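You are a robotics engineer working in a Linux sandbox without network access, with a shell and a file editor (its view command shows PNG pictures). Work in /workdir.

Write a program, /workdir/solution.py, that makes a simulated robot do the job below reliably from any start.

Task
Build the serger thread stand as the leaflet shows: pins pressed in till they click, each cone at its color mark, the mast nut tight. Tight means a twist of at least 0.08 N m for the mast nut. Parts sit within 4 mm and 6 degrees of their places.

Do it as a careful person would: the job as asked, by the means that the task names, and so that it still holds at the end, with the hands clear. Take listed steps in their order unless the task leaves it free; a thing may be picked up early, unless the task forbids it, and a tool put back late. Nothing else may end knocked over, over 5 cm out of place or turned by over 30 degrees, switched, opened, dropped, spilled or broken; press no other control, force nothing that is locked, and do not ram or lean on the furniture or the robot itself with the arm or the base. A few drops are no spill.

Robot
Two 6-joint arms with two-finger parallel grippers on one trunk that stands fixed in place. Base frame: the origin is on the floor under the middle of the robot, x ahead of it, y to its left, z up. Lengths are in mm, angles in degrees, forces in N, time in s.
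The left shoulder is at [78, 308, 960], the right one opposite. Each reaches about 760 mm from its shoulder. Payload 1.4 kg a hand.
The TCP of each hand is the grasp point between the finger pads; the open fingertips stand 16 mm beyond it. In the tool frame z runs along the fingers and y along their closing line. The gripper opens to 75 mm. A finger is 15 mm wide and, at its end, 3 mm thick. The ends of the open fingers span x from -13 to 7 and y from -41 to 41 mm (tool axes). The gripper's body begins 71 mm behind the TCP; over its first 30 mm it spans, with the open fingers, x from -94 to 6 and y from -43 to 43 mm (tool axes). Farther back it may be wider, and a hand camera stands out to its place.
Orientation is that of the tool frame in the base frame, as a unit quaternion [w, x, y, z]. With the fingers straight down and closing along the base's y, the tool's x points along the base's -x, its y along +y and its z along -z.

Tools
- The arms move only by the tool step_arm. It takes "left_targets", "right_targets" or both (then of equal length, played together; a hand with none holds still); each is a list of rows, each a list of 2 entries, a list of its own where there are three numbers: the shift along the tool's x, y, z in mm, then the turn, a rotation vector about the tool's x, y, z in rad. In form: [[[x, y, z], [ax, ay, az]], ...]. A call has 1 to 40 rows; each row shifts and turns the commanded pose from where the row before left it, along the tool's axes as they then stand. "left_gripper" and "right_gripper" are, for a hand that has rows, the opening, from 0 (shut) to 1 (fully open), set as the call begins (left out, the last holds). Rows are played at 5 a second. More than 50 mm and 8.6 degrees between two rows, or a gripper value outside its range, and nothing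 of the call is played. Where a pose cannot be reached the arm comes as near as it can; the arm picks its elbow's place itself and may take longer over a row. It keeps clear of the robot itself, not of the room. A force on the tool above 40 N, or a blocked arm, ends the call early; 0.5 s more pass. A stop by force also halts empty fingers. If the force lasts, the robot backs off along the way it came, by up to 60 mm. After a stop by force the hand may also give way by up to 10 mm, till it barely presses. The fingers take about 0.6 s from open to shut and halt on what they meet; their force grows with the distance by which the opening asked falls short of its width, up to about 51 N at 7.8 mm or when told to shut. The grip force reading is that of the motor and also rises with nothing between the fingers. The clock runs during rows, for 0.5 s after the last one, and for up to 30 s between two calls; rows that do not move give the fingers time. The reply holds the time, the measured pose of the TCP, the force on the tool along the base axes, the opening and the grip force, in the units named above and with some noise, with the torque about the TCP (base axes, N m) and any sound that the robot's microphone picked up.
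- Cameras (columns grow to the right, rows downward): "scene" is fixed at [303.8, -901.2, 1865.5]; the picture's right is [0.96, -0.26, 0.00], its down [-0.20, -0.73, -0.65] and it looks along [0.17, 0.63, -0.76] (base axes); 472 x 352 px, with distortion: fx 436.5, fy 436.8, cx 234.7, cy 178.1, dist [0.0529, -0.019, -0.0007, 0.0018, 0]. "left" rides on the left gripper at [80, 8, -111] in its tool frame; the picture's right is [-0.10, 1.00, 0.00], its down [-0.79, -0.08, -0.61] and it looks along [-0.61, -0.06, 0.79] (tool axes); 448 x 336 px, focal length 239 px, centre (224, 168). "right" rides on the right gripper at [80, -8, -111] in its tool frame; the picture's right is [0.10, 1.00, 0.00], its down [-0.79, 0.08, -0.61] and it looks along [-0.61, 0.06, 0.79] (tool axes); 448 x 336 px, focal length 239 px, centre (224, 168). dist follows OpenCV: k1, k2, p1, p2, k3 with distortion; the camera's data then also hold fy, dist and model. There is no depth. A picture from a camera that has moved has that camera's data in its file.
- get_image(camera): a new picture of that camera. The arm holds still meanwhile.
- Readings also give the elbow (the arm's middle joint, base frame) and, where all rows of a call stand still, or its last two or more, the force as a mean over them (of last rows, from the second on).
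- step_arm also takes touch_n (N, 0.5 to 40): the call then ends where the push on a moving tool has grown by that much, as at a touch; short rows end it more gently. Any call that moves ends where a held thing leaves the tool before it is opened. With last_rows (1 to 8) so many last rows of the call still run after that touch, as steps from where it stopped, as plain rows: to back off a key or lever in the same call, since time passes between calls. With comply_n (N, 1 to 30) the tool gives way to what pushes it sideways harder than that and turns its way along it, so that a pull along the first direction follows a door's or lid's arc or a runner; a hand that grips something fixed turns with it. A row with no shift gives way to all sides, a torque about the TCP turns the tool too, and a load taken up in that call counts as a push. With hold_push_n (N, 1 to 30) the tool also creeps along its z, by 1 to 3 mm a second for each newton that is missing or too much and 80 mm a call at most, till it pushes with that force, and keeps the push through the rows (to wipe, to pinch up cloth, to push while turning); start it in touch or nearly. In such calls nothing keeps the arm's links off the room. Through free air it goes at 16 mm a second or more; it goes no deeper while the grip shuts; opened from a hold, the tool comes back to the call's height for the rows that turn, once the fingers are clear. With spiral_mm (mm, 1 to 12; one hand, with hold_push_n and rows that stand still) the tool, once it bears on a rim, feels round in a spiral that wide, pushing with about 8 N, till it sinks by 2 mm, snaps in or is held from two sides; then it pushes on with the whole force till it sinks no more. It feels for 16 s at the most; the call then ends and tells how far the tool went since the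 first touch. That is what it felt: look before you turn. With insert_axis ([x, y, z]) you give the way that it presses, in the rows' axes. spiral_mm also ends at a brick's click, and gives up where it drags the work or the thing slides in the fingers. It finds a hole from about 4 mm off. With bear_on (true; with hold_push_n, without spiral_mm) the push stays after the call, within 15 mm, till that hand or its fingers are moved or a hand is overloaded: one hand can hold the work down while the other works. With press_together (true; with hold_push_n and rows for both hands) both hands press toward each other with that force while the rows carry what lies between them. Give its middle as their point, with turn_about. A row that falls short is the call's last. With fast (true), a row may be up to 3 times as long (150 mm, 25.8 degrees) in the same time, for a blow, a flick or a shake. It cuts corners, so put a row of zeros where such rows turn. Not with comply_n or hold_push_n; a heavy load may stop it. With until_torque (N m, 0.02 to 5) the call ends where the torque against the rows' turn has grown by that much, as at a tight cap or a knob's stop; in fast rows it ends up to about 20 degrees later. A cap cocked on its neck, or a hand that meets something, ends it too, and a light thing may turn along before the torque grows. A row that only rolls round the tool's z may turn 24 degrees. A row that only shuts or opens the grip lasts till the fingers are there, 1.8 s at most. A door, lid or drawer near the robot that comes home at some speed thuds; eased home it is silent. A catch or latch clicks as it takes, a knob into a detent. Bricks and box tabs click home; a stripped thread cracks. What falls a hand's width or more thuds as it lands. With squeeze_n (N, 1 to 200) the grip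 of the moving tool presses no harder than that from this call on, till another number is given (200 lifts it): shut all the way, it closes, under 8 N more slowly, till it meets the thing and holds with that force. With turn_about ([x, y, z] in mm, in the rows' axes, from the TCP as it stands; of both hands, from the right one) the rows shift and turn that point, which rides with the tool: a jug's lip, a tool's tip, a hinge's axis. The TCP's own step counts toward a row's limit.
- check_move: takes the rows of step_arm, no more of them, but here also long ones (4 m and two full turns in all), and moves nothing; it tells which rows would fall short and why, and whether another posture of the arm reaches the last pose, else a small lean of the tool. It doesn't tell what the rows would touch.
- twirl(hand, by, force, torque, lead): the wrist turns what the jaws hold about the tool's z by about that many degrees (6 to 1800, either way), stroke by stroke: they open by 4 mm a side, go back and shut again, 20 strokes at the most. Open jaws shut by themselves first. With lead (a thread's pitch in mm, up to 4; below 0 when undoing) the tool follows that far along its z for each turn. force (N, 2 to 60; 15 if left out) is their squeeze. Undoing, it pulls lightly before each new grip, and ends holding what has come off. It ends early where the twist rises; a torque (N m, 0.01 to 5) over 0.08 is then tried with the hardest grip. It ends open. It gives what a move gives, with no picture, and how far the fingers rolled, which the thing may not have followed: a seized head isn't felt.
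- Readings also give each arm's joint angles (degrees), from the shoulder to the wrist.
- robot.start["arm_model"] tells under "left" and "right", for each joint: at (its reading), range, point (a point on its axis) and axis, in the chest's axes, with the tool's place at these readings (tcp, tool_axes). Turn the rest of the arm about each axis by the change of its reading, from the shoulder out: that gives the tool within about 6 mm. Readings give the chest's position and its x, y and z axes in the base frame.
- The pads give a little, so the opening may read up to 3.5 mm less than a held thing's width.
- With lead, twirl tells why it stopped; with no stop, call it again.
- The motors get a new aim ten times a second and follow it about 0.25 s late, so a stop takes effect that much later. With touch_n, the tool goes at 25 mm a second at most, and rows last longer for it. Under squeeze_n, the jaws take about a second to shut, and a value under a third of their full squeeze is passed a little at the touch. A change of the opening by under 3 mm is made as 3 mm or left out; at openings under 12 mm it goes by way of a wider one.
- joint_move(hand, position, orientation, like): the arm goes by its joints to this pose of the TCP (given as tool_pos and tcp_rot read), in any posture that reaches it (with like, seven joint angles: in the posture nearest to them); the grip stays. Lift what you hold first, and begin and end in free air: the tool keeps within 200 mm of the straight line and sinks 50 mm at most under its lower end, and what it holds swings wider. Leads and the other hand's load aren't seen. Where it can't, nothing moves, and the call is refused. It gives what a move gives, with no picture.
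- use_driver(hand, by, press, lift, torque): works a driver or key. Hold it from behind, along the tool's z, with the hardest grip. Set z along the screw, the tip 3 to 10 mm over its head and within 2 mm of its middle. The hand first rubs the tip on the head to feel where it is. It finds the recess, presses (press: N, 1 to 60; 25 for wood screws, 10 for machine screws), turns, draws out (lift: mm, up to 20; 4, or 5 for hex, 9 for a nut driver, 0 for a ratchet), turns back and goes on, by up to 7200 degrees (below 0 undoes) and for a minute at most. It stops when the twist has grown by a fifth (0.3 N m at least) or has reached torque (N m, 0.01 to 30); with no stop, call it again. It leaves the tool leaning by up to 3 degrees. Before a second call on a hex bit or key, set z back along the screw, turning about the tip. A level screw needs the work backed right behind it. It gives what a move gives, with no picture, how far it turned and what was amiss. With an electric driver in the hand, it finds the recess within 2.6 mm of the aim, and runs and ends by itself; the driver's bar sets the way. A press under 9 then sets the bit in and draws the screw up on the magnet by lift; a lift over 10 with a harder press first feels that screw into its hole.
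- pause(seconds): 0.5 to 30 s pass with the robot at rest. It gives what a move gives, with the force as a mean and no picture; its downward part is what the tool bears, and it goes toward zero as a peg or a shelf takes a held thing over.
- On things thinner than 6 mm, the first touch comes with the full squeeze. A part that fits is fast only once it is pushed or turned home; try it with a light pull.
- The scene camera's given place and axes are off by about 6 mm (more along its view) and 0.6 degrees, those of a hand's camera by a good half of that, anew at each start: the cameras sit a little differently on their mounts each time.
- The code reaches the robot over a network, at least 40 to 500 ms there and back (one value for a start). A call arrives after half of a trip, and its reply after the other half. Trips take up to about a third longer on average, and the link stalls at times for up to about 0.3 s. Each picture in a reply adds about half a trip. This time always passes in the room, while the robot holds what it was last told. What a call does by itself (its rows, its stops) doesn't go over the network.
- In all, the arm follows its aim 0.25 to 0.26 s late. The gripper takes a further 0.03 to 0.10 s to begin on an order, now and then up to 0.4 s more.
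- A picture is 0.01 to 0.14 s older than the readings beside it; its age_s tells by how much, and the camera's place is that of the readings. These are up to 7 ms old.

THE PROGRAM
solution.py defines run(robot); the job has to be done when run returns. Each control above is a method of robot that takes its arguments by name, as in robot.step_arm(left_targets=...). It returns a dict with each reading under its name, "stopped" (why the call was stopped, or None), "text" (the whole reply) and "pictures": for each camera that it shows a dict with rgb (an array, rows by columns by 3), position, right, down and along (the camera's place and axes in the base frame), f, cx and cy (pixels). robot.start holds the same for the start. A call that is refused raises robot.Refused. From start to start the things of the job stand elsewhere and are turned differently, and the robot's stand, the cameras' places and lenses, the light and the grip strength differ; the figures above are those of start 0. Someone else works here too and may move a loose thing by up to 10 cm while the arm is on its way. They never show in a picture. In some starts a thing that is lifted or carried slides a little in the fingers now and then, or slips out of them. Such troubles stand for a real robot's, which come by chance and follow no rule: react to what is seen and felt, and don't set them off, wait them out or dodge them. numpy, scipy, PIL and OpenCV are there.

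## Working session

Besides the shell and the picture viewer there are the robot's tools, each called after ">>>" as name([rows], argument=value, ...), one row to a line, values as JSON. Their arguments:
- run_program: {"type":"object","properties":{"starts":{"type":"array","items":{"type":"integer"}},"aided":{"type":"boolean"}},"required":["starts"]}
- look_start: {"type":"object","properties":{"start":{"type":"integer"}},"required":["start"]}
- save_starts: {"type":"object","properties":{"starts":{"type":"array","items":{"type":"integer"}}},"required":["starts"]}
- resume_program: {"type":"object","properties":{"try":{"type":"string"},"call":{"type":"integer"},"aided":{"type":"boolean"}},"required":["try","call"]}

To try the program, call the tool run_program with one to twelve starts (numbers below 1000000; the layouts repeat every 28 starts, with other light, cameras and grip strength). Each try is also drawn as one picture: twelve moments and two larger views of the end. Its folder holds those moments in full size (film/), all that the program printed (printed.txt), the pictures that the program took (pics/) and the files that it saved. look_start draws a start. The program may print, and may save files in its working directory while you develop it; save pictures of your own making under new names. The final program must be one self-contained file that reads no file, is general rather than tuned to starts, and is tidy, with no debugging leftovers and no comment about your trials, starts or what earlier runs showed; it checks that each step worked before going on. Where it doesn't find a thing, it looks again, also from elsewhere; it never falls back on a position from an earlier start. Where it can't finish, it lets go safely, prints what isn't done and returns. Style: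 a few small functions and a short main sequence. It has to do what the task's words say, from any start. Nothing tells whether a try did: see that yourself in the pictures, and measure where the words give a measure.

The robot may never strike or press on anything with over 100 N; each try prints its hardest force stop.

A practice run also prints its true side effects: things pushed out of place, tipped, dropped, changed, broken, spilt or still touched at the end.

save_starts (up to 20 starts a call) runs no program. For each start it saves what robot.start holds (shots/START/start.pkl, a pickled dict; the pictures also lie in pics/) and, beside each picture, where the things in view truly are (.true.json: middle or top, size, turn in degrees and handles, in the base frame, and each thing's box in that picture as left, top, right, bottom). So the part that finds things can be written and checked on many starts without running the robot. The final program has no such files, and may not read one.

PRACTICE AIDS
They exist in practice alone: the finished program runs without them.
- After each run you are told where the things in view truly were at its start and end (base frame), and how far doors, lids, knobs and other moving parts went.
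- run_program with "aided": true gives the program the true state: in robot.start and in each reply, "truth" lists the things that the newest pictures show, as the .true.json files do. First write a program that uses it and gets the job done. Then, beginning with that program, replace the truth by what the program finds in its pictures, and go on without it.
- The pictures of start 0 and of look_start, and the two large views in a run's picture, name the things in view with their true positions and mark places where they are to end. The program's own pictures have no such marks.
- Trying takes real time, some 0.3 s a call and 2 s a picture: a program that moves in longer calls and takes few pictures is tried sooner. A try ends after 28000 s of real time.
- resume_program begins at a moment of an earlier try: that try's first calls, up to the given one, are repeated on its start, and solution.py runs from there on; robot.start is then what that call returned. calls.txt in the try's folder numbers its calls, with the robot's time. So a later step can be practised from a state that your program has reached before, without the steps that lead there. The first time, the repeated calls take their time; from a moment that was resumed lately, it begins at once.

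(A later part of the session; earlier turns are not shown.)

```bash
cd /workdir && cat src/f_do.py src/h_main.py
```

```text
# ---------------------------------------------------------------- handling

# How a part goes on: how far above its seat it meets its mate, the sink that proves that it is in, the force
# for feeling that, the greatest force for pressing it home, and by how many degrees it is turned to and fro.
Fit = namedtuple('Fit', 'rim sink probe press yaw')
FITS = {'pin': Fit(12, 2.5, 7, 34, 0), 'holder': Fit(80, 8, 2, 4, 0), 'cone': Fit(76, 8, 2, 5, 0),
        'mast': Fit(22, 7, 4, 12, 2), 'extension': Fit(20, 7, 4, 12, 2), 'bar': Fit(22, 7, 2, 8, 3),
        'nut': Fit(4, 2, 2, 3, 8)}


def slide(part, anyhow):
    """How a held part may have moved: downward between the pads and about their closing line, or anyhow."""
    down = np.r_[part.parent.pose[2, :3] * (1, 0, 1), 0, 0, 0]
    doubt = spread((6, .5, 6), (1, 7, 1)) if anyhow else spread(.1, (.1, 1.5, .1)) + np.outer(down, down) * 1.5 ** 2
    A = adjoint(inv(part.local))
    return A @ doubt @ A.T


def look(arm, *loose):
    """Takes a picture and updates the map, with these parts and the held ones free to have moved."""
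    world, shot = arm.world, arm.snap()
    held = [a.load for a in world.arms if a.load]
    for part in set(loose) & set(world.parts) - set(held):
        part.loosen(spread(.3, .4))
    for anyhow in False, True:
        for part in held:
            part.loosen(slide(part, anyhow))
        arm.take_in(shot, dict.fromkeys([*held, *loose]))
        if not any(part.seen > 15 and part.match < .45 for part in held):
            break
    return shot


def colour_shown(part, shot):
    """The share of a part's outline along which the picture has the part's colour."""
    points, normals, weights, layers = part.world.visible(shot.pose, part)
    return weights @ sample(shot.colours, layers, pixels(apply(inv(shot.pose) @ part.pose, points)) - 3 * normals) / weights.sum()


def watch(arm, part, *loose):
    """Looks at a part and its neighbours. Those that are no longer where they were are taken off the map."""
    shot = look(arm, *loose, part)
    if shot.pose is None:
        raise Trouble('cannot make out the scene round the ' + part.kind)
    near = [p for p in arm.world.parts if p.known and not p.parent and norm((p.pose - part.pose)[:3, 3]) < 170]
    moved = [p for p in near if p.seen > 15 and p.match < .3
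             and (p is part or not (p.done or p.steady) and colour_shown(p, shot) < .35)]
    for p in moved:
        p.known = False
    if moved:
        raise Trouble('the %s has moved' % moved[0].kind)


def seize(grasp, part):
    """Closes in on a part, from above and looking on the way, and grips it."""
    arm = grasp.arm
    arm.span = grasp.width
    arm.grip(arm.span + SPARE)
    part.misses.append(part.pose @ grasp.tool)
    above = shift(z=np.array([80, 60, 40])) @ part.pose @ grasp.tool @ shift(z=-55)
    q, room = arm.rough(above)
    for pose in above[(room > 2) & (clearance(arm.outline(q, 75)[0], arm.obstacles()) > 19) & (part.parent is None)][:1]:
        arm.travel(pose)
        watch(arm, part)
    arm.travel(part.pose @ grasp.tool @ shift(z=-55))
    for back in (20, 0):
        watch(arm, part)
        arm.line(part.pose @ grasp.tool @ shift(z=-back))
        arm.settle(part.pose @ grasp.tool @ shift(z=-back))
    watch(arm, part)
    arm.settle(part.pose @ grasp.tool, 1.5)
    arm.grip(0)
    if abs(arm.opening + 1 - grasp.width) > 4.5:
        part.known = part.parent is not None
        raise Trouble('missed the ' + part.kind)
    part.misses.pop()
    by_wall = part.kind == 'cone' and grasp.width < 20
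    part.put(part.pose, spread(2.5, 4.5) if by_wall else spread(.9, 1.5), arm)
    arm.load = part


def let_go(arm):
    arm.load, arm.trim = None, np.zeros(6)
    arm.grip(max(arm.opening + 4, arm.span + SPARE))
    arm.line(arm.pose @ shift(z=-50))


def fetch(part, how):
    """Picks a part up and, if the plan says so, hands it over. Returns the arm that holds it."""
    arm = how.first.arm
    arm.other.park()
    seize(how.first, part)
    arm.line(shift(z=35) @ arm.pose, 7)
    look(arm)
    if how.second:
        arm.travel(how.meeting @ inv(part.local))
        look(arm)
        seize(how.second, part)
        let_go(arm)
        arm.park()
        arm = arm.other
        look(arm)
    return arm


def suits(arm, pose, rise, force=0):
    """Of the poses that are the same for the held part: how well the best one suits the arm, and its turn."""
    part = arm.load
    scores = rate(arm, pose @ spins(part.kind) @ inv(part.local), np.full(len(spins(part.kind)), arm.opening), rise, part, force)
    return scores.max(), spins(part.kind)[scores.argmax()]


class Mating:
    """The moves that put a held part onto or into its host."""

    def __init__(self, arm, host, seat):
        self.arm, self.part, self.host, self.fit = arm, arm.load, host, FITS[arm.load.kind]
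        score, spin = suits(arm, host.pose @ seat, self.fit.rim + 10, self.fit.press)
        self.seat, self.offset = seat @ spin, (0, 0)
        if score <= 0:
            unload(arm)
            raise Trouble('cannot bring the %s to its place with this grip' % self.part.kind)

    def tool(self, height, lean=(0, 0, 0)):
        rim = self.host.pose @ self.seat @ shift(*self.offset, self.fit.rim)
        return rim @ twist(np.r_[0, 0, 0, np.radians(lean)]) @ shift(z=height - self.fit.rim) @ inv(self.part.local)

    def height(self):
        return (inv(self.host.pose @ self.seat) @ self.part.pose)[2, 3]

    def stray(self, mm):
        self.offset = self.arm.world.random.normal(size=2).clip(-2, 2) * mm

    def hover(self):
        self.arm.approach(self.tool(self.fit.rim + 4), self.part.local[:3, 3])

    def mouth(self):
        return (self.host.pose @ self.seat)[:3, 3] + (0, 0, self.fit.rim)

    def inspect(self, both):
        """Looks at the part and its host. The other hand's camera adds what the own one can hardly tell: depth."""
        look(self.arm, self.host)
        if both:
            view(self.arm.other, self.mouth(), 0, 45, 250, self.mouth()[2] + 20)
            self.arm.other.park()

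    def push(self, heights, force, rock=0., yaw=1.):
        """Pushes the part to these heights, rocking and turning it by some degrees."""
        a = np.arange(len(heights)) * np.pi / 3
        leans = np.c_[np.cos(a), np.sin(a), yaw * self.fit.yaw * np.sin(a * .75)] * rock
        leans[-1] = 0
        force = min(force, strength(self.arm, self.arm.rough(self.tool(0))[0], self.mouth()))
        return self.arm.follow([self.tool(h, lean) for h, lean in zip(heights, leans)], force, self.mouth())

    def engage(self):
        """Feels for the hole at the spot that the cameras give, then around it."""
        rim, sink = self.fit.rim, self.fit.sink
        self.arm.travel(self.tool(rim + 25))
        look(self.arm, self.host)
        self.arm.line(self.tool(rim + 12))
        for k in range(24):
            self.stray(min(.25 * k, 1.8))
            if k % 3 == 0:
                self.hover()
                self.inspect(k % 6 == (0 if self.part.kind in ('bar', 'nut') else 3))
            self.hover()
            if abs(self.arm.trim).max() == TRIM and self.height() > rim + 7:
                break
            self.push(rim + np.array([2, 0, -2]), 0)
            self.push(np.linspace(rim - 2, rim - sink - 4, 10), self.fit.probe, .7)
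            if self.height() < rim - sink:
                return
        self.arm.trim = np.zeros(6)
        self.arm.line(self.tool(rim + 30))
        unload(self.arm)
        raise Trouble('the %s does not go on' % self.part.kind)

    def lower(self):
        """Slides the part down, easing it off and aside where it catches, and presses until it clicks or is home."""
        catches = 0
        while (before := self.height()) > 9.5 and catches < 24:
            self.push(np.linspace(before, max(before - 18, 0), 9), self.fit.probe, .5, 1 + catches % 4)
            if self.height() > before - 2:
                catches += 1
                self.stray(1.2)
                self.push([self.height() + 3] * 5, 0)
                if catches % 4 == 0:
                    self.inspect(True)
                self.push(self.height() - np.array([2, 4]), 0)
        for force in np.r_[np.arange(10, self.fit.press, 5), [self.fit.press] * 3]:
            text = self.push([max(self.height() - 4, 0)] * 14, force, 1.2)
            if 'snap' in text or self.part.kind != 'pin' and self.height() < 2.5:
                return
        if self.part.kind == 'pin' or self.height() > 7:
            raise Trouble('the %s does not go home' % self.part.kind)


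def put_down(arm, rest):
    part = arm.load
    score, spin = suits(arm, rest, 30)
    if score <= 0:
        raise Trouble('cannot put the %s down there' % part.kind)
    rest = rest @ spin
    arm.travel(shift(z=30) @ rest @ inv(part.local))
    look(arm)
    arm.line(shift(z=12) @ rest @ inv(part.local))
    arm.approach(shift(z=5) @ rest @ inv(part.local), part.local[:3, 3], 1.5)
    arm.follow([shift(z=z) @ rest @ inv(part.local) for z in (3, 1, 0, -1, -2, -2)], 1, rest[:3, 3])
    part.put(rest, spread((3, 3, .5), 2))
    let_go(arm)
    watch(arm, part)


def unload(arm):
    """Puts what a hand holds down on a free place."""
    for heading in None, 0, 180, 45, -45, 135, -135, 90, -90:
        for rest in rests(arm.load, heading):
            if suits(arm, rest, 30)[0] > 0:
                return put_down(arm, rest)
    raise Trouble('no place to put the %s down' % arm.load.kind)


def bring(parts, goal):
    """Gets the handiest of these parts into a hand that can take it to the goal, by way of the mat if that is better.
    A nut that may be tilted is first set down flat: its tilt can hardly be seen."""
    fit = FITS[parts[0].kind]
    there = ratings(parts[0], goal, fit.rim + 10, fit.press)
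    options = [(part, ratings(part, part.pose, 30)) for part in parts]
    part, here = max(options, key=lambda o: max(p.score for p in plan_direct(*o, there)) + .2 * np.max(o[1]))
    how = plan(part, here, there)
    merit = how.score * (part.kind != 'nut' or lies_level(part, part.pose))
    if merit < (.6 if part.kind in ('holder', 'cone') else .3):
        score, first, rest = plan_relay(part, here, there)
        if score > merit + .12:
            put_down(fetch(part, first), rest)
            how = plan(part, ratings(part, part.pose, 30), there)
    if how.score <= 0:
        raise Trouble('cannot reach the ' + part.kind)
    return fetch(part, how)


def sits(part, goal):
    miss = inv(goal) @ part.pose
    return norm(miss[:2, 3]) < 3.5 and -8 < miss[2, 3] < 3.5 and miss[2, 2] > np.cos(np.radians(6))


def swayed(world):
    """The mast and what it carries, loosened: they have play."""
    stack = [p for p in world.parts if p.done and p.kind in ('mast', 'extension', 'bar')]
    for part in stack:
        sway = .2 + part.pose[2, 3] / 130
        part.loosen(spread((sway, sway, .2), (.6, .6, 2.5)))
    return stack


def mount(arm, host, seat):
    """Puts the held part on its seat, lets go and sees that it sits there."""
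    part, mating = arm.load, Mating(arm, host, seat)
    mating.engage()
    mating.lower()
    part.put(host.pose @ mating.seat, spread(.7, .7))
    let_go(arm)
    watch(arm, part, *swayed(arm.world))
    if not sits(part, host.pose @ seat):
        raise Trouble('the %s does not sit right' % part.kind)


def heading(T):
    """By how many degrees a bar is turned from the board's y."""
    return (np.degrees(np.arctan2(T[1, 0], T[0, 0])) + 90) % 180 - 90


def plan_strokes(nut, seat):
    """The grasp that turns the nut farthest in one go, at the start of its stroke, and the stroke's angle."""
    tools, widths, _ = grasps('nut')
    options = []
    for arm, scores in zip(nut.world.arms, ratings(nut, seat, 12)):
        worst = scores = scores * (.6 - tools[..., 2, 2].clip(-.6, .5))
        for steps in range(1, 9):
            worst = np.minimum(worst, np.roll(scores, steps, 0))
            spin, k = np.unravel_index(worst.argmax(), worst.shape)
            options.append((worst.max() * steps ** .7, Grasp(arm, tools[spin, k], widths[k]), steps * GRIPS['nut'][0]))
    score, grasp, angle = max(options, key=lambda o: o[0])
    if score <= 0:
        raise Trouble('cannot reach the nut to turn it')
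    return grasp, angle


def look_at_top(arm, nut):
    nut.loosen(spread((1.5, 1.5, 1), .5))
    look(arm, *swayed(arm.world), nut)


def stroke(arm, poses, axis, limit):
    """Turns the gripped nut through these poses; returns the twist that it takes at the end."""
    with contextlib.suppress(Trouble):
        arm.follow(poses, 2, axis, until_torque=limit)
    return arm.torque[2] + np.cross(arm.pose[:3, 3] - axis, arm.force)[2] / 1000


def tighten(nut, bar):
    """Screws the nut down in strokes until its twist has risen twice, and sets the bar straight again."""
    top = lambda: shift(*apply(bar.pose, [(0, 0, bar.high[2])])[0])
    (arm, grasp, _), angle = plan_strokes(nut, top())
    arm.other.park()
    arm.span = 27
    arm.grip(27 + SPARE)
    arm.travel(top() @ shift(z=12) @ grasp @ shift(z=-45))
    look_at_top(arm, nut)
    arm.line(top() @ shift(z=14) @ grasp)
    twists, tight, squeeze = [], 0, 27
    for k in range(int(11 * 360 / angle)):
        seat = top()
        height = np.clip(nut.pose[2, 3] - seat[2, 3], 0, 7)
        tool = lambda degrees, rise=0: seat @ turn('z', degrees) @ shift(z=height + rise) @ grasp
        turned = lambda: np.degrees(untwist(arm.pose @ inv(tool(0)))[5])
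        arm.approach(tool(0), inv(grasp)[:3, 3], 1.5)
        arm.grip(0, squeeze)
        if arm.opening < 22:
            nut.known = False
            raise Trouble('missed the nut')
        twists.append(stroke(arm, tool(np.linspace(0, -angle, angle // 5 + 1)), seat[:3, 3], .2 if height < 2.5 else 1))
        rise = (twists[-1] - np.median(twists[:8])) * (height < 2.5)
        tight = tight + 1 if rise > .09 else 0
        squeeze += 8 * (rise < .17 and (tight > 0 or k * angle > 7.5 * 360))
        end = turned()
        for _ in range(3 * (tight > 2)):
            look_at_top(arm, nut)
            end += np.clip(-1.5 - heading(bar.pose), 0, 8)
            arm.follow([tool(end)] * 2)
        arm.grip(27 + SPARE)
        arm.follow(tool(np.linspace(end, 0, angle // 6), 9))
        if k % 2 == 0 or tight > 2:
            look_at_top(arm, nut)
        if tight > 2 and abs(heading(bar.pose) + 1.5) < 3:
            arm.trim = np.zeros(6)
            arm.line(arm.pose @ shift(z=-50))
            return
    raise Trouble('the nut does not get tight')


# ---------------------------------------------------------------- the job

def take_stock(world, shots):
    """Puts the parts on the map; returns the colours of the marks."""
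    racked = [('pin', shift(*xy, 2)) for xy in RACK] + [(kind, shift(*xy)) for kind, xy in BLOCKS.items()]
    world.parts += [Body(world, kind, pose, spread(.5, .5)) for kind, pose in racked]
    for part in world.parts:
        part.steady = True
    shots = shots + survey(world)
    for kind, colour in [('cone', c) for c in THREADS] + [('bar', 'white')] + [('holder', 'white')] * 4 + [('nut', 'dark')]:
        part = Body(world, kind, shift(), spread(0, 0))
        part.colour = colour
        world.parts.append(part)
        locate(part, shots)
    return read_marks(world, shots)


def get_clear(world):
    """After a trouble: notes what has left the fingers, opens the empty hands and takes both hands up."""
    world.arms[0].call('pause', seconds=1)
    for arm in sorted(world.arms, key=lambda a: bool(a.load)):
        arm.trim = np.zeros(6)
        if arm.has_dropped():
            arm.load.put(arm.load.pose, spread(0, 0))
            arm.load.known, arm.load = False, None
        if not arm.load and clearance(arm.outline(arm.q, arm.opening)[0], world.parts) < 15:
            let_go(arm)
        poses = shift(z=np.arange(110, 0, -10)) @ arm.pose
        for pose, q, room in zip(poses, *arm.rough(poses)):
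            if room > 1 and pose[2, 3] < 290 and (arm.load or arm.free(arm.q, q, (arm.q, q), 2)):
                arm.line(pose, 6)
                break


def persist(step, world, *arguments):
    """Does a step, and tries it again from a safe place if it goes wrong."""
    for _ in range(8):
        try:
            return step(world, *arguments)
        except Trouble as trouble:
            print('Trouble:', trouble)
            with contextlib.suppress(Trouble):
                get_clear(world)
    raise Trouble('too many tries at one step')


def install(world, kind, host, seat, colour=None):
    """Puts a part of this kind on its seat, which is given in the host's frame, and returns it."""
    parts = [p for p in world.parts if p.kind == kind and not p.done and colour in (None, p.colour)]
    arm = next((a for a in world.arms if a.load), None)
    if not arm:
        for part in world.parts:
            if not part.known:
                search(part, *[host.pose @ seat] * (part in parts))
    if arm or not any(sits(part, host.pose @ seat) for part in parts):
        mount(arm or bring(parts, host.pose @ seat), host, seat)
    part = next(p for p in parts if sits(p, host.pose @ seat))
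    part.done = True
    return part


def fasten(world, bar):
    nut = next(p for p in world.parts if p.kind == 'nut')
    install(world, 'nut', bar, shift(z=18))
    nut.done = False
    tighten(nut, bar)
    nut.done = True


def build(world, colours):
    pins = [persist(install, world, 'pin', world.fixed[2], shift(ROW, y, DECK - 12)) for y in HOLES]
    for pin in pins:
        persist(install, world, 'holder', pin, shift(z=12))
    lying = [p.colour for p in world.parts if p.kind == 'cone' and p.pose[2, 2] < .5]
    for pin, colour in sorted(zip(pins, colours), key=lambda job: job[1] in lying):
        persist(install, world, 'cone', pin, shift(z=15.9), colour)
    mast = persist(install, world, 'mast', world.fixed[3], shift(ROW, 0, 22))
    extension = persist(install, world, 'extension', mast, shift(z=90))
    lengthwise = turn('z', -90 * round(np.degrees(np.arctan2(extension.pose[1, 0], extension.pose[0, 0])) / 90))
    bar = persist(install, world, 'bar', extension, shift(z=89.8) @ lengthwise)
    world.parts[-1].known = False
    persist(fasten, world, bar)


def withdraw(world):
    """Puts down what the hands still hold and takes them away."""
    for arm in world.arms:
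        with contextlib.suppress(Trouble):
            if arm.load:
                unload(arm)
        with contextlib.suppress(Trouble):
            arm.park()


def run(robot):
    try:
        world, shots = map_world(robot)
    except Trouble as trouble:
        return print('Nothing is done:', trouble)
    try:
        build(world, take_stock(world, shots))
        print('The stand is built.')
    except Trouble as trouble:
        print('Gave up: %s. Not in place or not tight: %s.' % (trouble, ', '.join(p.kind for p in world.parts if not p.done)))
    withdraw(world)
```

```bash
cd /workdir && cat src/e_plan.py
```

```text
# ---------------------------------------------------------------- grasps and plans

# For each kind: the turn about its axis that leaves it the same, and where to grip it (place, width, cost).
GRIPS = {
    'pin': (15, [(shift(z=74), 11.4, 0), (shift(z=50), 11.4, .1), (shift(z=26), 11.4, .15)]),
    'holder': (15, [(shift(z=23.5), 38.5, 0)]),
    'cone': (15, [(shift(z=72), 46, 0), (shift(z=38), 52, .1), (shift(z=16), 55, .2), (shift(z=7), 55, .25)]
             + [(shift(23.3, 0, 6) @ turn('z', way), 11, .3) for way in (90, -90)]),
    'mast': (90, [(shift(z=z), 18.6, cost) for z, cost in ((97, .03), (80, 0), (45, .1))]),
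    'extension': (90, [(shift(z=82), 19.4, 0), (shift(z=40), 11.8, .1), (shift(z=15), 11.8, .15)]),
    'bar': (180, [(shift(0, y, 6) @ way, width, abs(y) / 600 + (width < 20) / 8) for y in (-97, -32, 32, 97)
                  for way, width in ((turn('z', 90), 20.2), (turn('x', 90), 12), (turn('x', -90), 12))]),
    'nut': (15, [(shift(z=10), 27, 0)]),
}
HOLLOW = lathe((21.2, -20), (21.2, 0), (17, 34))  # the inside of a cone's foot, which takes a finger
SPARE = 22  # by how much the fingers open wider than a part
Grasp = namedtuple('Grasp', 'arm tool width')
Plan = namedtuple('Plan', 'score first second meeting')


def spins(kind):
    return turn('z', np.arange(0, 360, GRIPS[kind][0]))


@functools.lru_cache(None)
def grasps(kind):
    """All tool poses in a part's frame (spin, variant), and each variant's width and cost."""
    table, part = [], Shape(SHAPES[kind])
    for (place, width, cost), back in itertools.product(GRIPS[kind][1], (0, 6, 11)):
        tools = place @ turn('y', np.arange(0, 360, 6)) @ shift(z=-back)
        balls = carried(tools, np.vstack([hand_balls(width + 2, 0), (70, 0, -98, 40)]))
        free = (part.gaps(balls[..., None, :]) > 0) | (HOLLOW.distance(balls[..., :3]) < -balls[..., 3]) & (kind == 'cone')
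        table += [(tool, width, cost + back / 80) for tool in tools[free.all(-1)]]
    tools, widths, costs = map(np.array, zip(*table))
    return spins(kind)[:, None] @ tools, widths, costs


def rate(arm, tools, widths, rise, part, force=0):
    """How well an arm can work at these tool poses, come to them, rise and press: up to 1; below 0 it can't."""
    q, room = arm.rough(np.array([tools, tools @ shift(z=-45), shift(z=rise) @ tools]))
    room, score = room.min(0), np.full(tools.shape[:-2], -1.)
    obstacles = [b for b in arm.obstacles(part, arm.other) if b.kind != 'leaflet']
    for width in np.unique(widths):
        some = (room > 2) & (widths == width)
        if some.any():
            gap = clearance(arm.outline(q[:, some], min(width + SPARE, 75))[0], obstacles).min(0)
            score[some] = np.where(gap > 1, np.minimum(room[some] / 12, 1) * np.minimum(.5 + gap / 14, 1), -1)
    across = (-arm.side * apply(inv(arm.parent.pose), tools[..., None, :3, 3])[..., 0, 1]).clip(0)
    ease = 1 - .0015 * abs(q[0, ..., 4:]).sum(-1) - across / 2000 - .15 * (1 + tools[..., 2, 2])
    if force:
        ease *= np.minimum(strength(arm, q[0], tools[..., None, :3, 3]) / force, 1) ** 2
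    return np.where(score > 0, score * ease, -1)


def strength(arm, q, point):
    """The downward force that the wrist can keep up without being taken for blocked."""
    torques = arm.levers(q, point)
    spare = np.where(torques > 0, LIMITS[1] - q, q - LIMITS[0]) / GIVE
    return (np.minimum(spare, 3.7) / (abs(torques) + 1e-6))[..., 3:].min(-1)


def ratings(part, pose, rise, force=0):
    """For both arms: the score of every grasp of the part at this pose. Those like one that has failed count less."""
    tools, widths, costs = grasps(part.kind)
    tools, merit = pose @ tools, 1 - costs
    for miss in part.misses:
        merit = merit * np.where((abs(tools - miss) < (.35, .35, .35, 35)).all((-1, -2)), .6, 1)
    return [rate(arm, tools, widths, rise, part, force) * merit for arm in part.world.arms]


def plan_direct(part, here, there):
    tools, widths, _ = grasps(part.kind)
    for arm, a, b in zip(part.world.arms, here, there):
        scores = a.clip(0) * b.max(0).clip(0)
        spin, k = np.unravel_index(scores.argmax(), scores.shape)
        yield Plan(np.sqrt(scores.max()), Grasp(arm, tools[spin, k], widths[k]), None, None)


def meeting(first, second, part):
    """A pose in the air at which both hands reach their grasps of the part, and how well they do."""
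    world = part.world
    poses = shift(*world.random.uniform((280, -100, 930), (480, 100, 1100), (1200, 3)).T)
    poses[:, :3, :3] = Rotation.from_quat(world.random.normal(size=(1200, 4))).as_matrix()
    poses = world.trunk.pose @ poses @ shift(*-part.middle)
    reached = [g.arm.rough(np.array([poses @ g.tool, poses @ g.tool @ shift(z=-60)])) for g in (first, second)]
    score = np.min([room.min(0) for _, room in reached], axis=0).clip(None, 25) / 25 - poses[:, 2, 3] / 2000
    for k in np.argsort(-score)[:8]:
        balls = np.vstack([g.arm.outline(q[0, k], 75)[0] for g, (q, _) in zip((first, second), reached)])
        if clearance(np.vstack([balls, carried(poses[k], part.balls())]), first.arm.obstacles(part, second.arm)) > 19:
            return score[k], poses[k]
    return -1, None


def plan_handover(part, here, there):
    tools, widths, _ = grasps(part.kind)
    random, openings = part.world.random, np.linspace(widths.min(), min(widths.max() + SPARE, 75), 3)
    swept = Shape([solid for opening in openings for solid in hand(opening)])
    for giver, a, b in zip(part.world.arms, here, there[::-1]):
        if min(a.max(), b.max()) <= 0:
            continue
        i, j = (random.choice(np.flatnonzero(s.max(0) > 0), 2500) for s in (a, b))
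        firsts, seconds = tools[a.argmax(0)[i], i], tools[random.integers(len(tools), size=2500), j]
        apart = shift(z=np.array([[0], [0], [45]])) @ inv(firsts) @ seconds @ shift(z=np.array([[0], [-45], [0]]))
        gap = swept.gaps(carried(apart, np.vstack([hand_balls(w, -giver.side) for w in openings]))).min(0)
        scores = np.sqrt(a.max(0)[i] * b.max(0)[j]) * np.minimum(.3 + gap / 15, 1) * (gap > 1)
        for k in np.argsort(-scores)[:30]:
            if scores[k] > 0:
                first, second = Grasp(giver, firsts[k], widths[i[k]]), Grasp(giver.other, seconds[k], widths[j[k]])
                ease, pose = meeting(first, second, part)
                yield Plan(.7 * scores[k] * min(ease + .3, 1), first, second, pose)


def plan(part, here, there, enough=.45):
    """The best way to take a part from one place to another, with one hand or from hand to hand."""
    best = max(plan_direct(part, here, there), key=lambda p: p.score)
    if best.score < enough:
        best = max([best, *plan_handover(part, here, there)], key=lambda p: p.score)
    return best


def rests(part, heading=None):
    """Free places on the mat, between the arms, where a part can be put down: with a heading, on its side."""
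    middle, spots = part.world.trunk.pose[:2, 3] + (400, 0), grid(np.arange(-140, 141, 10), np.arange(-380, 381, 20))
    lying = heading is not None or part.kind in ('pin', 'mast', 'extension')
    poses = shift(*spots.T) @ turn('z', 90 * (lying and part.kind != 'bar') + (heading or 0)) @ postures(part.kind)[lying][0][0]
    gaps = clearance(carried(poses, part.balls() + (0, 0, 0, 20)), things(part))
    costs = np.where(gaps > -5, norm(spots - middle, axis=1) - 5 * gaps, np.inf)
    for _ in range(6):
        k = costs.argmin()
        if costs[k] < np.inf:
            yield poses[k]
        costs[norm(spots - spots[k], axis=1) < 70] = np.inf


def plan_relay(part, here, there):
    """The best place to put a part down on its way, and the plan to get it there."""
    options = [(0, None, None)]
    for rest in rests(part):
        middle = ratings(part, rest, 30)
        second = plan(part, middle, there)
        if second.score > options[-1][0]:
            first = plan(part, here, middle)
            options = sorted(options + [(min(first.score, second.score), first, rest)], key=lambda o: o[0])
        if options[-1][0] > .5:
            break
    return options[-1]
```

```bash
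cd /workdir && cat src/a_geo.py src/b_shapes.py src/c_map.py
```

```text
"""Builds the serger thread stand with two arms, guided by the hand cameras."""
import contextlib
import functools
import itertools
from collections import namedtuple

import cv2
import numpy as np
from scipy.spatial import ConvexHull
from scipy.spatial.transform import Rotation

inv, norm = np.linalg.inv, np.linalg.norm


# ---------------------------------------------------------------- poses (4 x 4, mm)

def shift(x=0., y=0., z=0.):
    T = np.tile(np.eye(4), np.broadcast(x, y, z).shape + (1, 1))
    T[..., 0, 3], T[..., 1, 3], T[..., 2, 3] = x, y, z
    return T


def turn(axis, degrees):
    i, j = {'x': (1, 2), 'y': (2, 0), 'z': (0, 1)}[axis]
    a = np.radians(degrees)
    T = shift(0 * a)
    T[..., i, i] = T[..., j, j] = np.cos(a)
    T[..., j, i], T[..., i, j] = np.sin(a), -np.sin(a)
    return T


def twist(v):
    """The pose for a shift and a rotation vector."""
    T = shift(*v[:3])
    T[:3, :3] = Rotation.from_rotvec(v[3:]).as_matrix()
    return T


def untwist(T):
    return np.r_[T[:3, 3], Rotation.from_matrix(T[:3, :3]).as_rotvec()]


def apply(T, points):
    return np.asarray(points, float) @ np.swapaxes(T[..., :3, :3], -1, -2) + T[..., None, :3, 3]


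def unit(v):
    return v / (norm(v, axis=-1, keepdims=True) + 1e-12)


def grid(*axes):
    return np.array(list(itertools.product(*axes)), float)


# ---------------------------------------------------------------- arm kinematics

LIMITS = np.array([[-140, -88, -76, -88, -88, -118], [140, 118, 88, 88, 88, 118]])
DOWN = turn('y', 180)


def links(root, q):
    """Frames of the six joints and of the tool, for joint angles q (..., 6)."""
    steps = [('z', shift()), ('y', shift(20)), ('y', shift(z=264)), ('y', shift(245, 0, 60)),
             ('z', shift(74)), ('z', turn('y', 90))]
    frames = [root]
    for k, (axis, offset) in enumerate(steps):
        frames.append(frames[-1] @ offset @ turn(axis, q[..., k]))
    return frames[1:] + [frames[-1] @ shift(44, 0, 166.3)]


def joint_axes(frames):
    """The places and directions of the joints' axes, each (..., 6, 3)."""
    return (np.stack([f[..., :3, 3] for f in frames[:6]], -2),
            np.stack([f[..., :3, k] for f, k in zip(frames, (2, 1, 1, 1, 2, 2))], -2))


def solve(root, T):
    """Joint angles for tool poses T, and how many degrees they have left to their limits."""
    T = inv(root) @ T @ shift(-44, 0, -166.3)
    swing = np.degrees(np.arctan2(T[..., 1, 3], T[..., 0, 3]))
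    T = turn('z', -swing) @ T
    pitch, side = np.arctan2(-T[..., 2, 2], T[..., 0, 2]), np.arcsin(T[..., 1, 2].clip(-1, 1))
    x, z = T[..., 0, 3] - 20 - 74 * np.cos(pitch), T[..., 2, 3] + 74 * np.sin(pitch)
    fore, span = np.hypot(245, 60), np.hypot(x, z)
    bend = np.arccos(((span ** 2 - 264 ** 2 - fore ** 2) / (2 * 264 * fore)).clip(-1, 1))
    upper = np.degrees(np.arctan2(x, z) - np.arctan2(fore * np.sin(bend), 264 + fore * np.cos(bend)))
    elbow = np.degrees(bend - np.arctan2(245, 60))
    pitch, side = np.degrees(pitch), np.degrees(side)
    rest = turn('y', -90) @ turn('z', -side) @ turn('y', -pitch) @ T
    roll = np.degrees(np.arctan2(rest[..., 1, 0], rest[..., 0, 0]))
    q = np.stack([swing, upper, elbow, pitch - upper - elbow, side, roll], -1)
    room = np.minimum(q - LIMITS[0], LIMITS[1] - q)
    room[..., 2] = np.minimum(LIMITS[1, 2] - elbow, (264 + fore - span) / 2)
    return q, room.min(-1)


# ---------------------------------------------------------------- shapes

class Solid:
    """A convex body: its face planes, and samples along its edges (place, step, two normals)."""

    def __init__(self, corners, step=3.):
        corners = np.asarray(corners, float)
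        hull = ConvexHull(corners)
        self.corners = corners[hull.vertices]
        self.planes = hull.equations[np.unique(hull.equations.round(4), axis=0, return_index=True)[1]]
        edges = []
        for i, k in itertools.product(range(len(hull.neighbors)), range(3)):
            j = hull.neighbors[i, k]
            normals = hull.equations[[i, j], :3]
            if j > i and normals[0] @ normals[1] < .99999:
                a, b = corners[np.delete(hull.simplices[i], k)]
                n = round(norm(b - a) / step + .4)
                edges += [np.r_[a + (b - a) * (t + .5) / n, (b - a) / n, normals.ravel()] for t in range(n)]
        self.edges = np.array(edges)

    def distance(self, points):
        return (points @ self.planes[:, :3].T + self.planes[:, 3]).max(-1)

    def hides(self, eye, points, margin):
        a = self.planes[:, :3] @ eye + self.planes[:, 3] - margin
        b = points @ self.planes[:, :3].T + self.planes[:, 3] - margin
        t = a / (a - b + 1e-12)
        enter, leave = np.where(a > 0, np.where(b > 0, 2, t), 0).max(1), np.where((a <= 0) & (b > 0), t, 1).min(1)
        return (enter < leave) & (a.max() > 0)


class Shape:
    """Solids that move as one."""
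    pose = shift()

    def __init__(self, solids):
        self.solids = solids
        if solids:
            self.edges = np.vstack([s.edges for s in solids])
            corners = np.vstack([s.corners for s in solids])
            self.low, self.high = corners.min(0), corners.max(0)
            self.middle = (self.low + self.high) / 2

    def gaps(self, balls):
        """The least distance from each set of balls (..., n, 4) to this shape; 35 at most."""
        flat = balls.reshape(-1, 4)
        gaps, points = np.full(len(flat), 35.), apply(inv(self.pose), flat[:, :3])
        near = np.flatnonzero(np.maximum(self.low - points, points - self.high).max(1) < flat[:, 3] + 35)
        for solid in self.solids if len(near) else ():
            gaps[near] = np.minimum(gaps[near], solid.distance(points[near]) - flat[near, 3])
        return gaps.reshape(balls.shape[:-1]).min(-1)

    def balls(self):
        points = np.vstack([self.edges[::len(self.edges) // 70, :3], self.middle])
        return np.c_[points, np.zeros(len(points))]


def box(xs, ys, zs, step=3.):
    return Solid(grid(xs, ys, zs), step)


def square(width, z0, z1, x=0., y=0.):
    return box((x - width / 2, x + width / 2), (y - width / 2, y + width / 2), (z0, z1), 2.)


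def lathe(*profile, x=0., y=0., sides=24):
    a = np.arange(sides) * 2 * np.pi / sides
    return Solid([(x + r * np.cos(t), y + r * np.sin(t), z) for r, z in profile for t in a])


def bore(radius, z, x=0., y=0.):
    return lathe((radius, z - .1), (radius, z + .1), x=x, y=y, sides=16)


def fingers(opening):
    """The two fingers in the tool frame."""
    cuts = [(14.2, -6.3, 0, 2.7, 2.7), (-12, -28.7, .7, 7.5, 4), (-50.5, -63, 3.3, 23.4, 12), (-63, -63, 3.3, 23.4, 12)]
    return [Solid([(x, side * (opening / 2 + y), z) for z, rear, inner, front_y, rear_y in piece
                   for x, y in ((6, inner), (6, front_y), (rear, inner), (rear, rear_y))], 1.5)
            for side in (1, -1) for piece in (cuts[:2], cuts[1:])]


def hand(opening):
    return fingers(opening) + [box((-94, 9), (-62, 62), (-100, -58), 50), box((-100, -12), (-32, 32), (-205, -100), 50),
                               box((-12, 106), (-24, 24), (-145, -130), 50), box((70, 106), (-28, 28), (-140, -102), 50)]


def hand_balls(opening, side):
    """Balls (x, y, z, radius) that fill the hand, in the tool frame."""
    balls = []
    for z in (13, 6, -2, -12, -24, -37, -50):
        rear, thick = np.interp(z, (-50, 14), (-63, -6)), np.interp(z, (-50, -12, 14), (20, 7, 2.8))
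        for x in np.linspace(6 - thick / 2, rear + thick / 3, int(3 - z / 14)):
            balls += [(x, s * (opening / 2 + thick / 2), z, thick / 2 + .5) for s in (1, -1)]
    width = max(opening / 2 + 10, 30)
    balls += [(x, y, -74, 17) for x in (-5, -30, -55, -80) for y in np.linspace(-width, width, 4)]
    balls += [(-85, y, -107, 20) for y in (-15, 15)] + [(-44, 0, z, 36) for z in (-110, -140, -170)]
    return np.array(balls + [(86, 8 * side, -117, 31), (55, 5 * side, -125, 14), (25, 0, -125, 14), (0, 0, -125, 14)])


def carried(T, balls):
    return np.concatenate([apply(T, balls[:, :3]), np.broadcast_to(balls[:, 3:], T.shape[:-2] + (len(balls), 1))], -1)


def clearance(balls, shapes):
    return np.min([shape.gaps(balls) for shape in shapes], axis=0)


# The kit. The board's frame has its origin on the middle of the mat; a part's lies on the middle of its foot.
HEIGHT, MAT, TABLE, DECK, ROW = 751, (175, 420), -11, 21.7, 45
HOLES, THREADS = (-56, 56, -138, 138), ('red', 'green', 'blue', 'yellow')
RACK = [(-70, 227 + 46 * k) for k in range(4)]
BLOCKS = {'mast': (-65, -240), 'extension': (-65, -300)}
SHAPES = {
    'mat': [box((-175, 173.7), (-420, 419), (-.1, 0), 8.)],
    'racks': [box((-86, -54), (211, 381), (0, 14))] + [square(29.2, 0, 17.6, *xy) for xy in BLOCKS.values()],
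    'socket': [square(21.8, DECK, 43.6, ROW), square(11.85, 43.5, 43.7, ROW)],
    'base': [box((-5, 95), (-180, 180), (3, DECK))] + [bore(3.9, DECK, ROW, y) for y in HOLES]
    + [box((-5.1, 10), (y - 15.8, y + 15.8), (12.1, DECK + .1)) for y in HOLES],
    'pin': [lathe((3.7, 0), (3.7, 12), sides=16), lathe((5.73, 12), (5.73, 89.8), (3.9, 92), sides=16)],
    'holder': [lathe((29.2, 0), (29.2, 3.9)), lathe((20.4, 3.9), (17, 34)), bore(5.6, 34)],
    'cone': [lathe((26.1, 0), (25, 8)), lathe((25, 8), (27.5, 11), (20.3, 92.5), (13.4, 96.8)),
             lathe((13.2, 96.6), (12.3, 105)), bore(9.2, 105), bore(21.2, 0)],
    'mast': [square(11.7, 0, 22), square(18.6, 22, 110), square(11.9, 109.9, 110.1)],
    'extension': [square(11.8, 0, 86.8), square(19.4, 86.8, 89.8), square(9.9, 89.8, 100.9),
                  lathe((3, 100.9), (3, 111.8), sides=12)],
    'bar': [box((-10.1, 10.1), (-152, 152), (0, 12)), square(10.1, -.1, 12.1)]
    + [bore(6.7, z, 0, y) for y in HOLES for z in (0, 12)],
    'nut': [lathe((13, 0), (13.2, 13.8), (11.5, 15.8)), bore(3.3, 0)],
}


# ---------------------------------------------------------------- where things are: one Kalman filter

FOCAL, CENTRE = 239.1, np.array([223.5, 167.5])
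COLOURS = {  # lowest and highest log(red / green), log(blue / green) and log(green)
    'pink': ((.1, -.1, 3.9), (.38, .16, 6)), 'wood': ((0, -.6, 4.3), (.35, -.16, 6)),
    'white': ((-.1, -.15, 4.7), (.1, .1, 6)), 'dark': ((-.15, -.25, 0), (.15, .18, 4.85)),
    'red': ((.55, -.2, 0), (9, .3, 6)), 'green': ((-9, -9, 0), (-.15, -.12, 6)),
    'blue': ((-9, .22, 0), (0, 9, 6)), 'yellow': ((-.1, -9, 4), (.35, -.6, 6)),
    'grey': ((-.12, -.2, 3.8), (.12, .15, 5.2)), None: ((9, 9, 9), (9, 9, 9))}
PAINT = {'mat': 'pink', 'base': 'white', 'holder': 'white', 'bar': 'white', 'nut': 'dark', 'pin': 'dark',
         'extension': 'dark', 'socket': 'dark', 'mast': 'grey'}


def adjoint(T):
    A = np.kron(np.eye(2), T[:3, :3])
    A[:3, 3:] = np.cross(T[:3, 3], T[:3, :3].T).T
    return A


def spread(mm, degrees):
    """A pose's covariance from standard deviations along and about its axes."""
    return np.diag(np.r_[np.ones(3) * mm, np.radians(np.ones(3) * degrees)] ** 2)


def pixels(points):
    return points[..., :2] / np.maximum(points[..., 2:], 1) * FOCAL + CENTRE


def sample(maps, layers, uv):
    u, v = np.moveaxis((uv + .5).astype(int).clip(0, (447, 335)), -1, 0)
    return maps[layers, v, u]


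class Body(Shape):
    """Something with an estimated pose in its parent's frame (the board's, if it has none)."""

    def __init__(self, world, kind, local, doubt, parent=None):
        super().__init__(SHAPES.get(kind, []))
        self.world, self.kind, self.local, self.parent = world, kind, local, parent
        self.slot = world.enrol(self, doubt)
        self.known, self.steady, self.done, self.colour = True, False, False, PAINT.get(kind)
        self.seen, self.match, self.misses = 0, 0, []

    @property
    def pose(self):
        return self.local if self.parent is None else self.parent.pose @ self.local

    @property
    def layer(self):
        return list(COLOURS).index(self.colour)

    def put(self, pose, doubt, parent=None):
        self.parent, self.known = parent, True
        self.local = pose if parent is None else inv(parent.pose) @ pose
        cov = self.world.cov
        cov[self.slot], cov[:, self.slot] = 0, 0
        cov[self.slot, self.slot] = doubt

    def loosen(self, doubt):
        self.world.cov[self.slot, self.slot] += doubt

    def frozen(self):
        copy = Shape(self.solids)
        copy.kind, copy.pose = self.kind, self.pose
        return copy

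    def nudge(self, step):
        self.local = self.local @ twist(step)

    def effect(self):
        return np.eye(6)

    def sensitivity(self):
        """How the filter's variables move this body, as a twist in the board's frame."""
        G = np.zeros((6, len(self.world.cov))) if self.parent is None else self.parent.sensitivity()
        G[:, self.slot] += adjoint(self.pose) @ self.effect()
        return G


class Shot:
    """A hand camera's picture with its edges and colours. The grey gripper at its foot sets the white balance."""

    def __init__(self, rgb):
        self.rgb, self.pose = rgb, None
        smooth = cv2.GaussianBlur(rgb.astype(np.float32), (0, 0), .7)
        self.gx, self.gy = cv2.Sobel(smooth, -1, 1, 0, scale=1 / 8), cv2.Sobel(smooth, -1, 0, 1, scale=1 / 8)
        self.ridges = np.array([self.ridge(np.cos(a), np.sin(a)) for a in np.arange(8) * np.pi / 8])
        red, green, blue = np.moveaxis(np.log(smooth + 8), 2, 0)
        tones = np.dstack([red - green, blue - green, green])
        tones[..., :2] -= .7 * np.median(tones[-40:, 150:300, :2], axis=(0, 1))
        self.colours = np.array([cv2.inRange(tones, *bounds) > 0 for bounds in COLOURS.values()], np.int8)

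    def ridge(self, c, s):
        g = norm(self.gx * c + self.gy * s, axis=2) - norm(self.gy * c - self.gx * s, axis=2)
        return cv2.GaussianBlur(cv2.dilate(((g - 2) / 14).clip(0, 1).astype(np.float32), np.ones((2, 2))), (0, 0), 1)

    def support(self, uv, normals, layers, reach):
        """How strongly the picture shows edges near these pixels, with the colours of these layers on their inner side."""
        way = np.round(np.arctan2(normals[:, 1], normals[:, 0]) * 8 / np.pi).astype(int) % 8
        step = normals * (2 + reach * (np.arange(len(way)) % 3))[:, None]
        contrast = sample(self.colours, layers, uv - step) - sample(self.colours, layers, uv + step)
        return sample(self.ridges, way, uv) + min(.3 + .1 * reach, 1) * contrast

    def offsets(self, uv, normals, reach):
        """The distance along each normal to the likeliest edge, and that edge's weight."""
        steps = np.arange(-reach - .5, reach + .6, .5)
        at = (uv[:, None] + steps[:, None] * normals[:, None]).astype(np.float32)
        gx, gy = (cv2.remap(g, at, None, cv2.INTER_LINEAR) for g in (self.gx, self.gy))
        c, s = normals.T[:, :, None, None]
        across, along = norm(gx * c + gy * s, axis=2), norm(gy * c - gx * s, axis=2)
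        mid = across[:, 1:-1]
        peaks = (mid >= across[:, :-2]) & (mid > across[:, 2:]) & (mid > 1.5 * along[:, 1:-1]) & (mid > 3.5)
        score = peaks * np.sqrt(mid) * np.exp(-.5 * (steps[1:-1] / (.6 * reach)) ** 2)
        i, j = np.arange(len(uv)), score.argmax(1)
        before, top, after = across[i, j], across[i, j + 1], across[i, j + 2]
        return (steps[j + 1] + .25 * (before - after) / np.minimum(before - 2 * top + after, -1e-6),
                (score[i, j] > 0) * np.minimum(top / 14, 1))


def outline(body, T):
    """A body's edge samples that show from a camera (T: body to camera): points, image normals, weights."""
    eye, edges = inv(T)[:3, 3], body.edges
    rays = unit(eye - edges[:, :3])
    a, b = (rays * edges[:, 6:9]).sum(1), (rays * edges[:, 9:]).sum(1)
    crease = ((edges[:, 6:9] * edges[:, 9:]).sum(1) < .85) & (body.kind != 'fingers')
    seen = apply(T, edges[:, :3])
    edges = edges[((a * b < 0) | crease & (a > 0)) & (seen[:, 2] > 25) & (abs(pixels(seen) - CENTRE) < CENTRE - 4).all(1)]
    for solid in body.solids:
        edges = edges[~solid.hides(eye, edges[:, :3], -.25)]
    uv, along, inward = (pixels(apply(T, edges[:, :3] + d)) for d in (0, edges[:, 3:6], .01 * (body.middle - edges[:, :3])))
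    normals = unit((along - uv)[:, ::-1] * (1, -1))
    normals[(normals * (inward - uv)).sum(1) > 0] *= -1
    return edges[:, :3], normals, np.minimum(norm(along - uv, axis=1) / 2.5, 1)


def jacobian(T, points, normals):
    """How a twist of a body moves its points along their image normals."""
    seen = apply(T, points)
    z = seen[:, 2:]
    g = FOCAL / z * np.c_[normals, -(normals * seen[:, :2]).sum(1, keepdims=True) / z] @ T[:3, :3]
    return np.c_[g, np.cross(points, g)]


def covered(eye, points, bodies):
    """Which points these bodies hide from the eye."""
    hidden = np.zeros(len(points), bool)
    for body in bodies:
        if body.kind not in ('mat', 'ground', 'leaflet') and len(points):
            back = inv(body.pose)
            origin, ends = apply(back, [eye])[0], apply(back, points)
            with np.errstate(all='ignore'):
                a, b = (body.low - 4 - origin) / (ends - origin), (body.high + 4 - origin) / (ends - origin)
            near = np.flatnonzero(np.minimum(a, b).max(1).clip(0) < np.maximum(a, b).min(1).clip(None, 1))
            for solid in body.solids if len(near) else ():
                hidden[near] |= solid.hides(origin, ends[near], 2 if body.kind == 'hand' else -.25)
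    return hidden


class World:
    """All bodies and the joint covariance of their poses."""

    def __init__(self):
        self.bodies, self.cov, self.random = [], np.zeros((0, 0)), np.random.default_rng(0)

    def enrol(self, body, doubt):
        n = len(self.cov)
        self.bodies.append(body)
        self.cov = np.pad(self.cov, (0, len(doubt)))
        self.cov[n:, n:] = doubt
        return slice(n, len(self.cov))

    def nudge(self, step):
        for body in self.bodies:
            if step[body.slot].any():
                body.nudge(step[body.slot])

    def present(self):
        return [b for b in self.bodies if b.known and b.solids]

    def visible(self, camera, body, others=None):
        """The samples of a body's outline that no other body hides from a camera at this pose."""
        points, normals, weights = outline(body, inv(camera) @ body.pose)
        if body.kind == 'fingers':
            keep = (points[:, 2] > -58) & (points[:, 0] > -42)
        else:
            keep = ~covered(camera[:3, 3], apply(body.pose, points), [b for b in others or self.present() if b is not body])
        return points[keep], normals[keep], weights[keep], np.full(keep.sum(), body.layer)

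    def climb(self, doubt, sights, count=1500):
        """The twist that fits outlines best to pictures, by ever closer draws from this doubt, and its score.
        Each sight is a shot, the pose for its camera and the samples that show in it."""
        root, best, size = np.linalg.cholesky(doubt), np.zeros((1, 6)), 1.3
        blur = max(norm(jacobian(*sight[1:4]) @ root, axis=1).mean() for sight in sights)
        while True:
            draws = np.vstack([best, best[self.random.integers(len(best), size=count)] + size * self.random.normal(size=(count, 6))])
            twists, score = draws @ root.T, 0
            for shot, T, *samples in sights:
                some = self.random.permutation(len(samples[0]))[:200 // len(sights) + 20]
                points, normals, weights, layers = (a[some] for a in samples)
                moved = points + twists[:, None, :3] + np.cross(twists[:, None, 3:], points)
                support = shot.support(pixels(apply(T, moved)), normals, layers, .4 * size * blur)
                score += support @ weights / weights.sum() * samples[2].sum() / sum(s[4].sum() for s in sights)
            order = np.argsort(.004 * (draws ** 2).sum(1) - score)[:12]
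            best, size = draws[order], size * .55
            if size * blur < .3:
                return root @ best[0], score[order[0]]

    def seek(self, shot, camera, bodies):
        """The step of the filter's variables that brings these bodies, as one, near their edges in the picture."""
        first, samples = bodies[0], [self.visible(camera.pose, b) for b in bodies]
        points = np.vstack([apply(inv(first.pose) @ b.pose, s[0]) for b, s in zip(bodies, samples)])
        normals, weights, layers = (np.concatenate([s[k] for s in samples]) for k in (1, 2, 3))
        if weights.sum() < 8:
            return np.zeros(len(self.cov))
        G = adjoint(inv(first.pose)) @ (first.sensitivity() - camera.sensitivity())
        doubt = G @ self.cov @ G.T + spread(.05, .01)
        best = self.climb(doubt, [(shot, inv(camera.pose) @ first.pose, points, normals, weights, layers)])[0]
        return self.cov @ G.T @ np.linalg.solve(doubt, best)

    def fit(self, shot, camera, bodies, total, reaches):
        """Draws the bodies' outlines onto the picture's edges; total is the step from the prior so far.
        Each outline as a whole may be a little off, or swollen by blur."""
        size, slack = len(self.cov), np.diag([.15] * 3 + [.0004] * 3 + [.8]) ** 2
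        for reach in reaches:
            rows, eye = [], camera.sensitivity()
            for body in bodies:
                points, normals, weights, _ = self.visible(camera.pose, body)
                body.seen, body.match = weights.sum(), 0
                if body.seen > 4:
                    T = inv(camera.pose) @ body.pose
                    G = np.vstack([adjoint(inv(body.pose)) @ (body.sensitivity() - eye), np.zeros(size)])
                    J = np.c_[jacobian(T, points, normals), np.ones(len(points))]
                    rows.append((body, G, J, weights, *shot.offsets(pixels(apply(T, points)), normals, reach)))
            step, H = np.zeros(size), np.zeros((size, size))
            for _ in range(3):
                H, g = np.zeros((size, size)), np.zeros(size)
                for body, G, J, weights, offsets, strength in rows:
                    miss = offsets - J @ (G @ step)
                    JW = J.T * (2 * weights * strength / (1 + (miss / (.3 * reach)) ** 2) ** 2)
                    damp = G.T @ inv(np.eye(7) + JW @ J @ slack)
                    H, g = H + damp @ JW @ J @ G, g + damp @ JW @ offsets
                    body.match = weights @ ((abs(miss) < .9) & (strength > 0)) / weights.sum()
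                step = np.linalg.solve(np.eye(size) + self.cov @ H, self.cov @ g - total)
            self.nudge(step)
            total += step
        return H

    def update(self, shot, camera, anchors, loose):
        """Takes in a picture: first the camera by the bodies that stay put, then the loose ones.
        Returns how much of their edges fits, and how much is in view."""
        prior, total = self.cov, self.seek(shot, camera, anchors)
        self.nudge(total)
        H = self.fit(shot, camera, anchors, total, (4, 3, 2))
        self.cov = np.linalg.solve(np.eye(len(H)) + prior @ H, prior)
        for body in loose:
            step = self.seek(shot, camera, [body])
            self.nudge(step)
            total += step
        self.cov = prior
        H = self.fit(shot, camera, anchors + loose, total, (3, 2, 2, 1.5))
        self.cov = np.linalg.solve(np.eye(len(H)) + prior @ H, prior)
        self.cov = (self.cov + self.cov.T) / 2
        witnesses = anchors + [b for b in loose if b.parent is None and b.match > .45]
        return sum(b.seen * b.match for b in witnesses), sum(b.seen for b in witnesses)

    def state(self):
        return self.cov.copy(), [dict(vars(body)) for body in self.bodies]

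    def restore(self, state):
        self.cov = state[0].copy()
        for body, values in zip(self.bodies, state[1]):
            vars(body).update(values)
```

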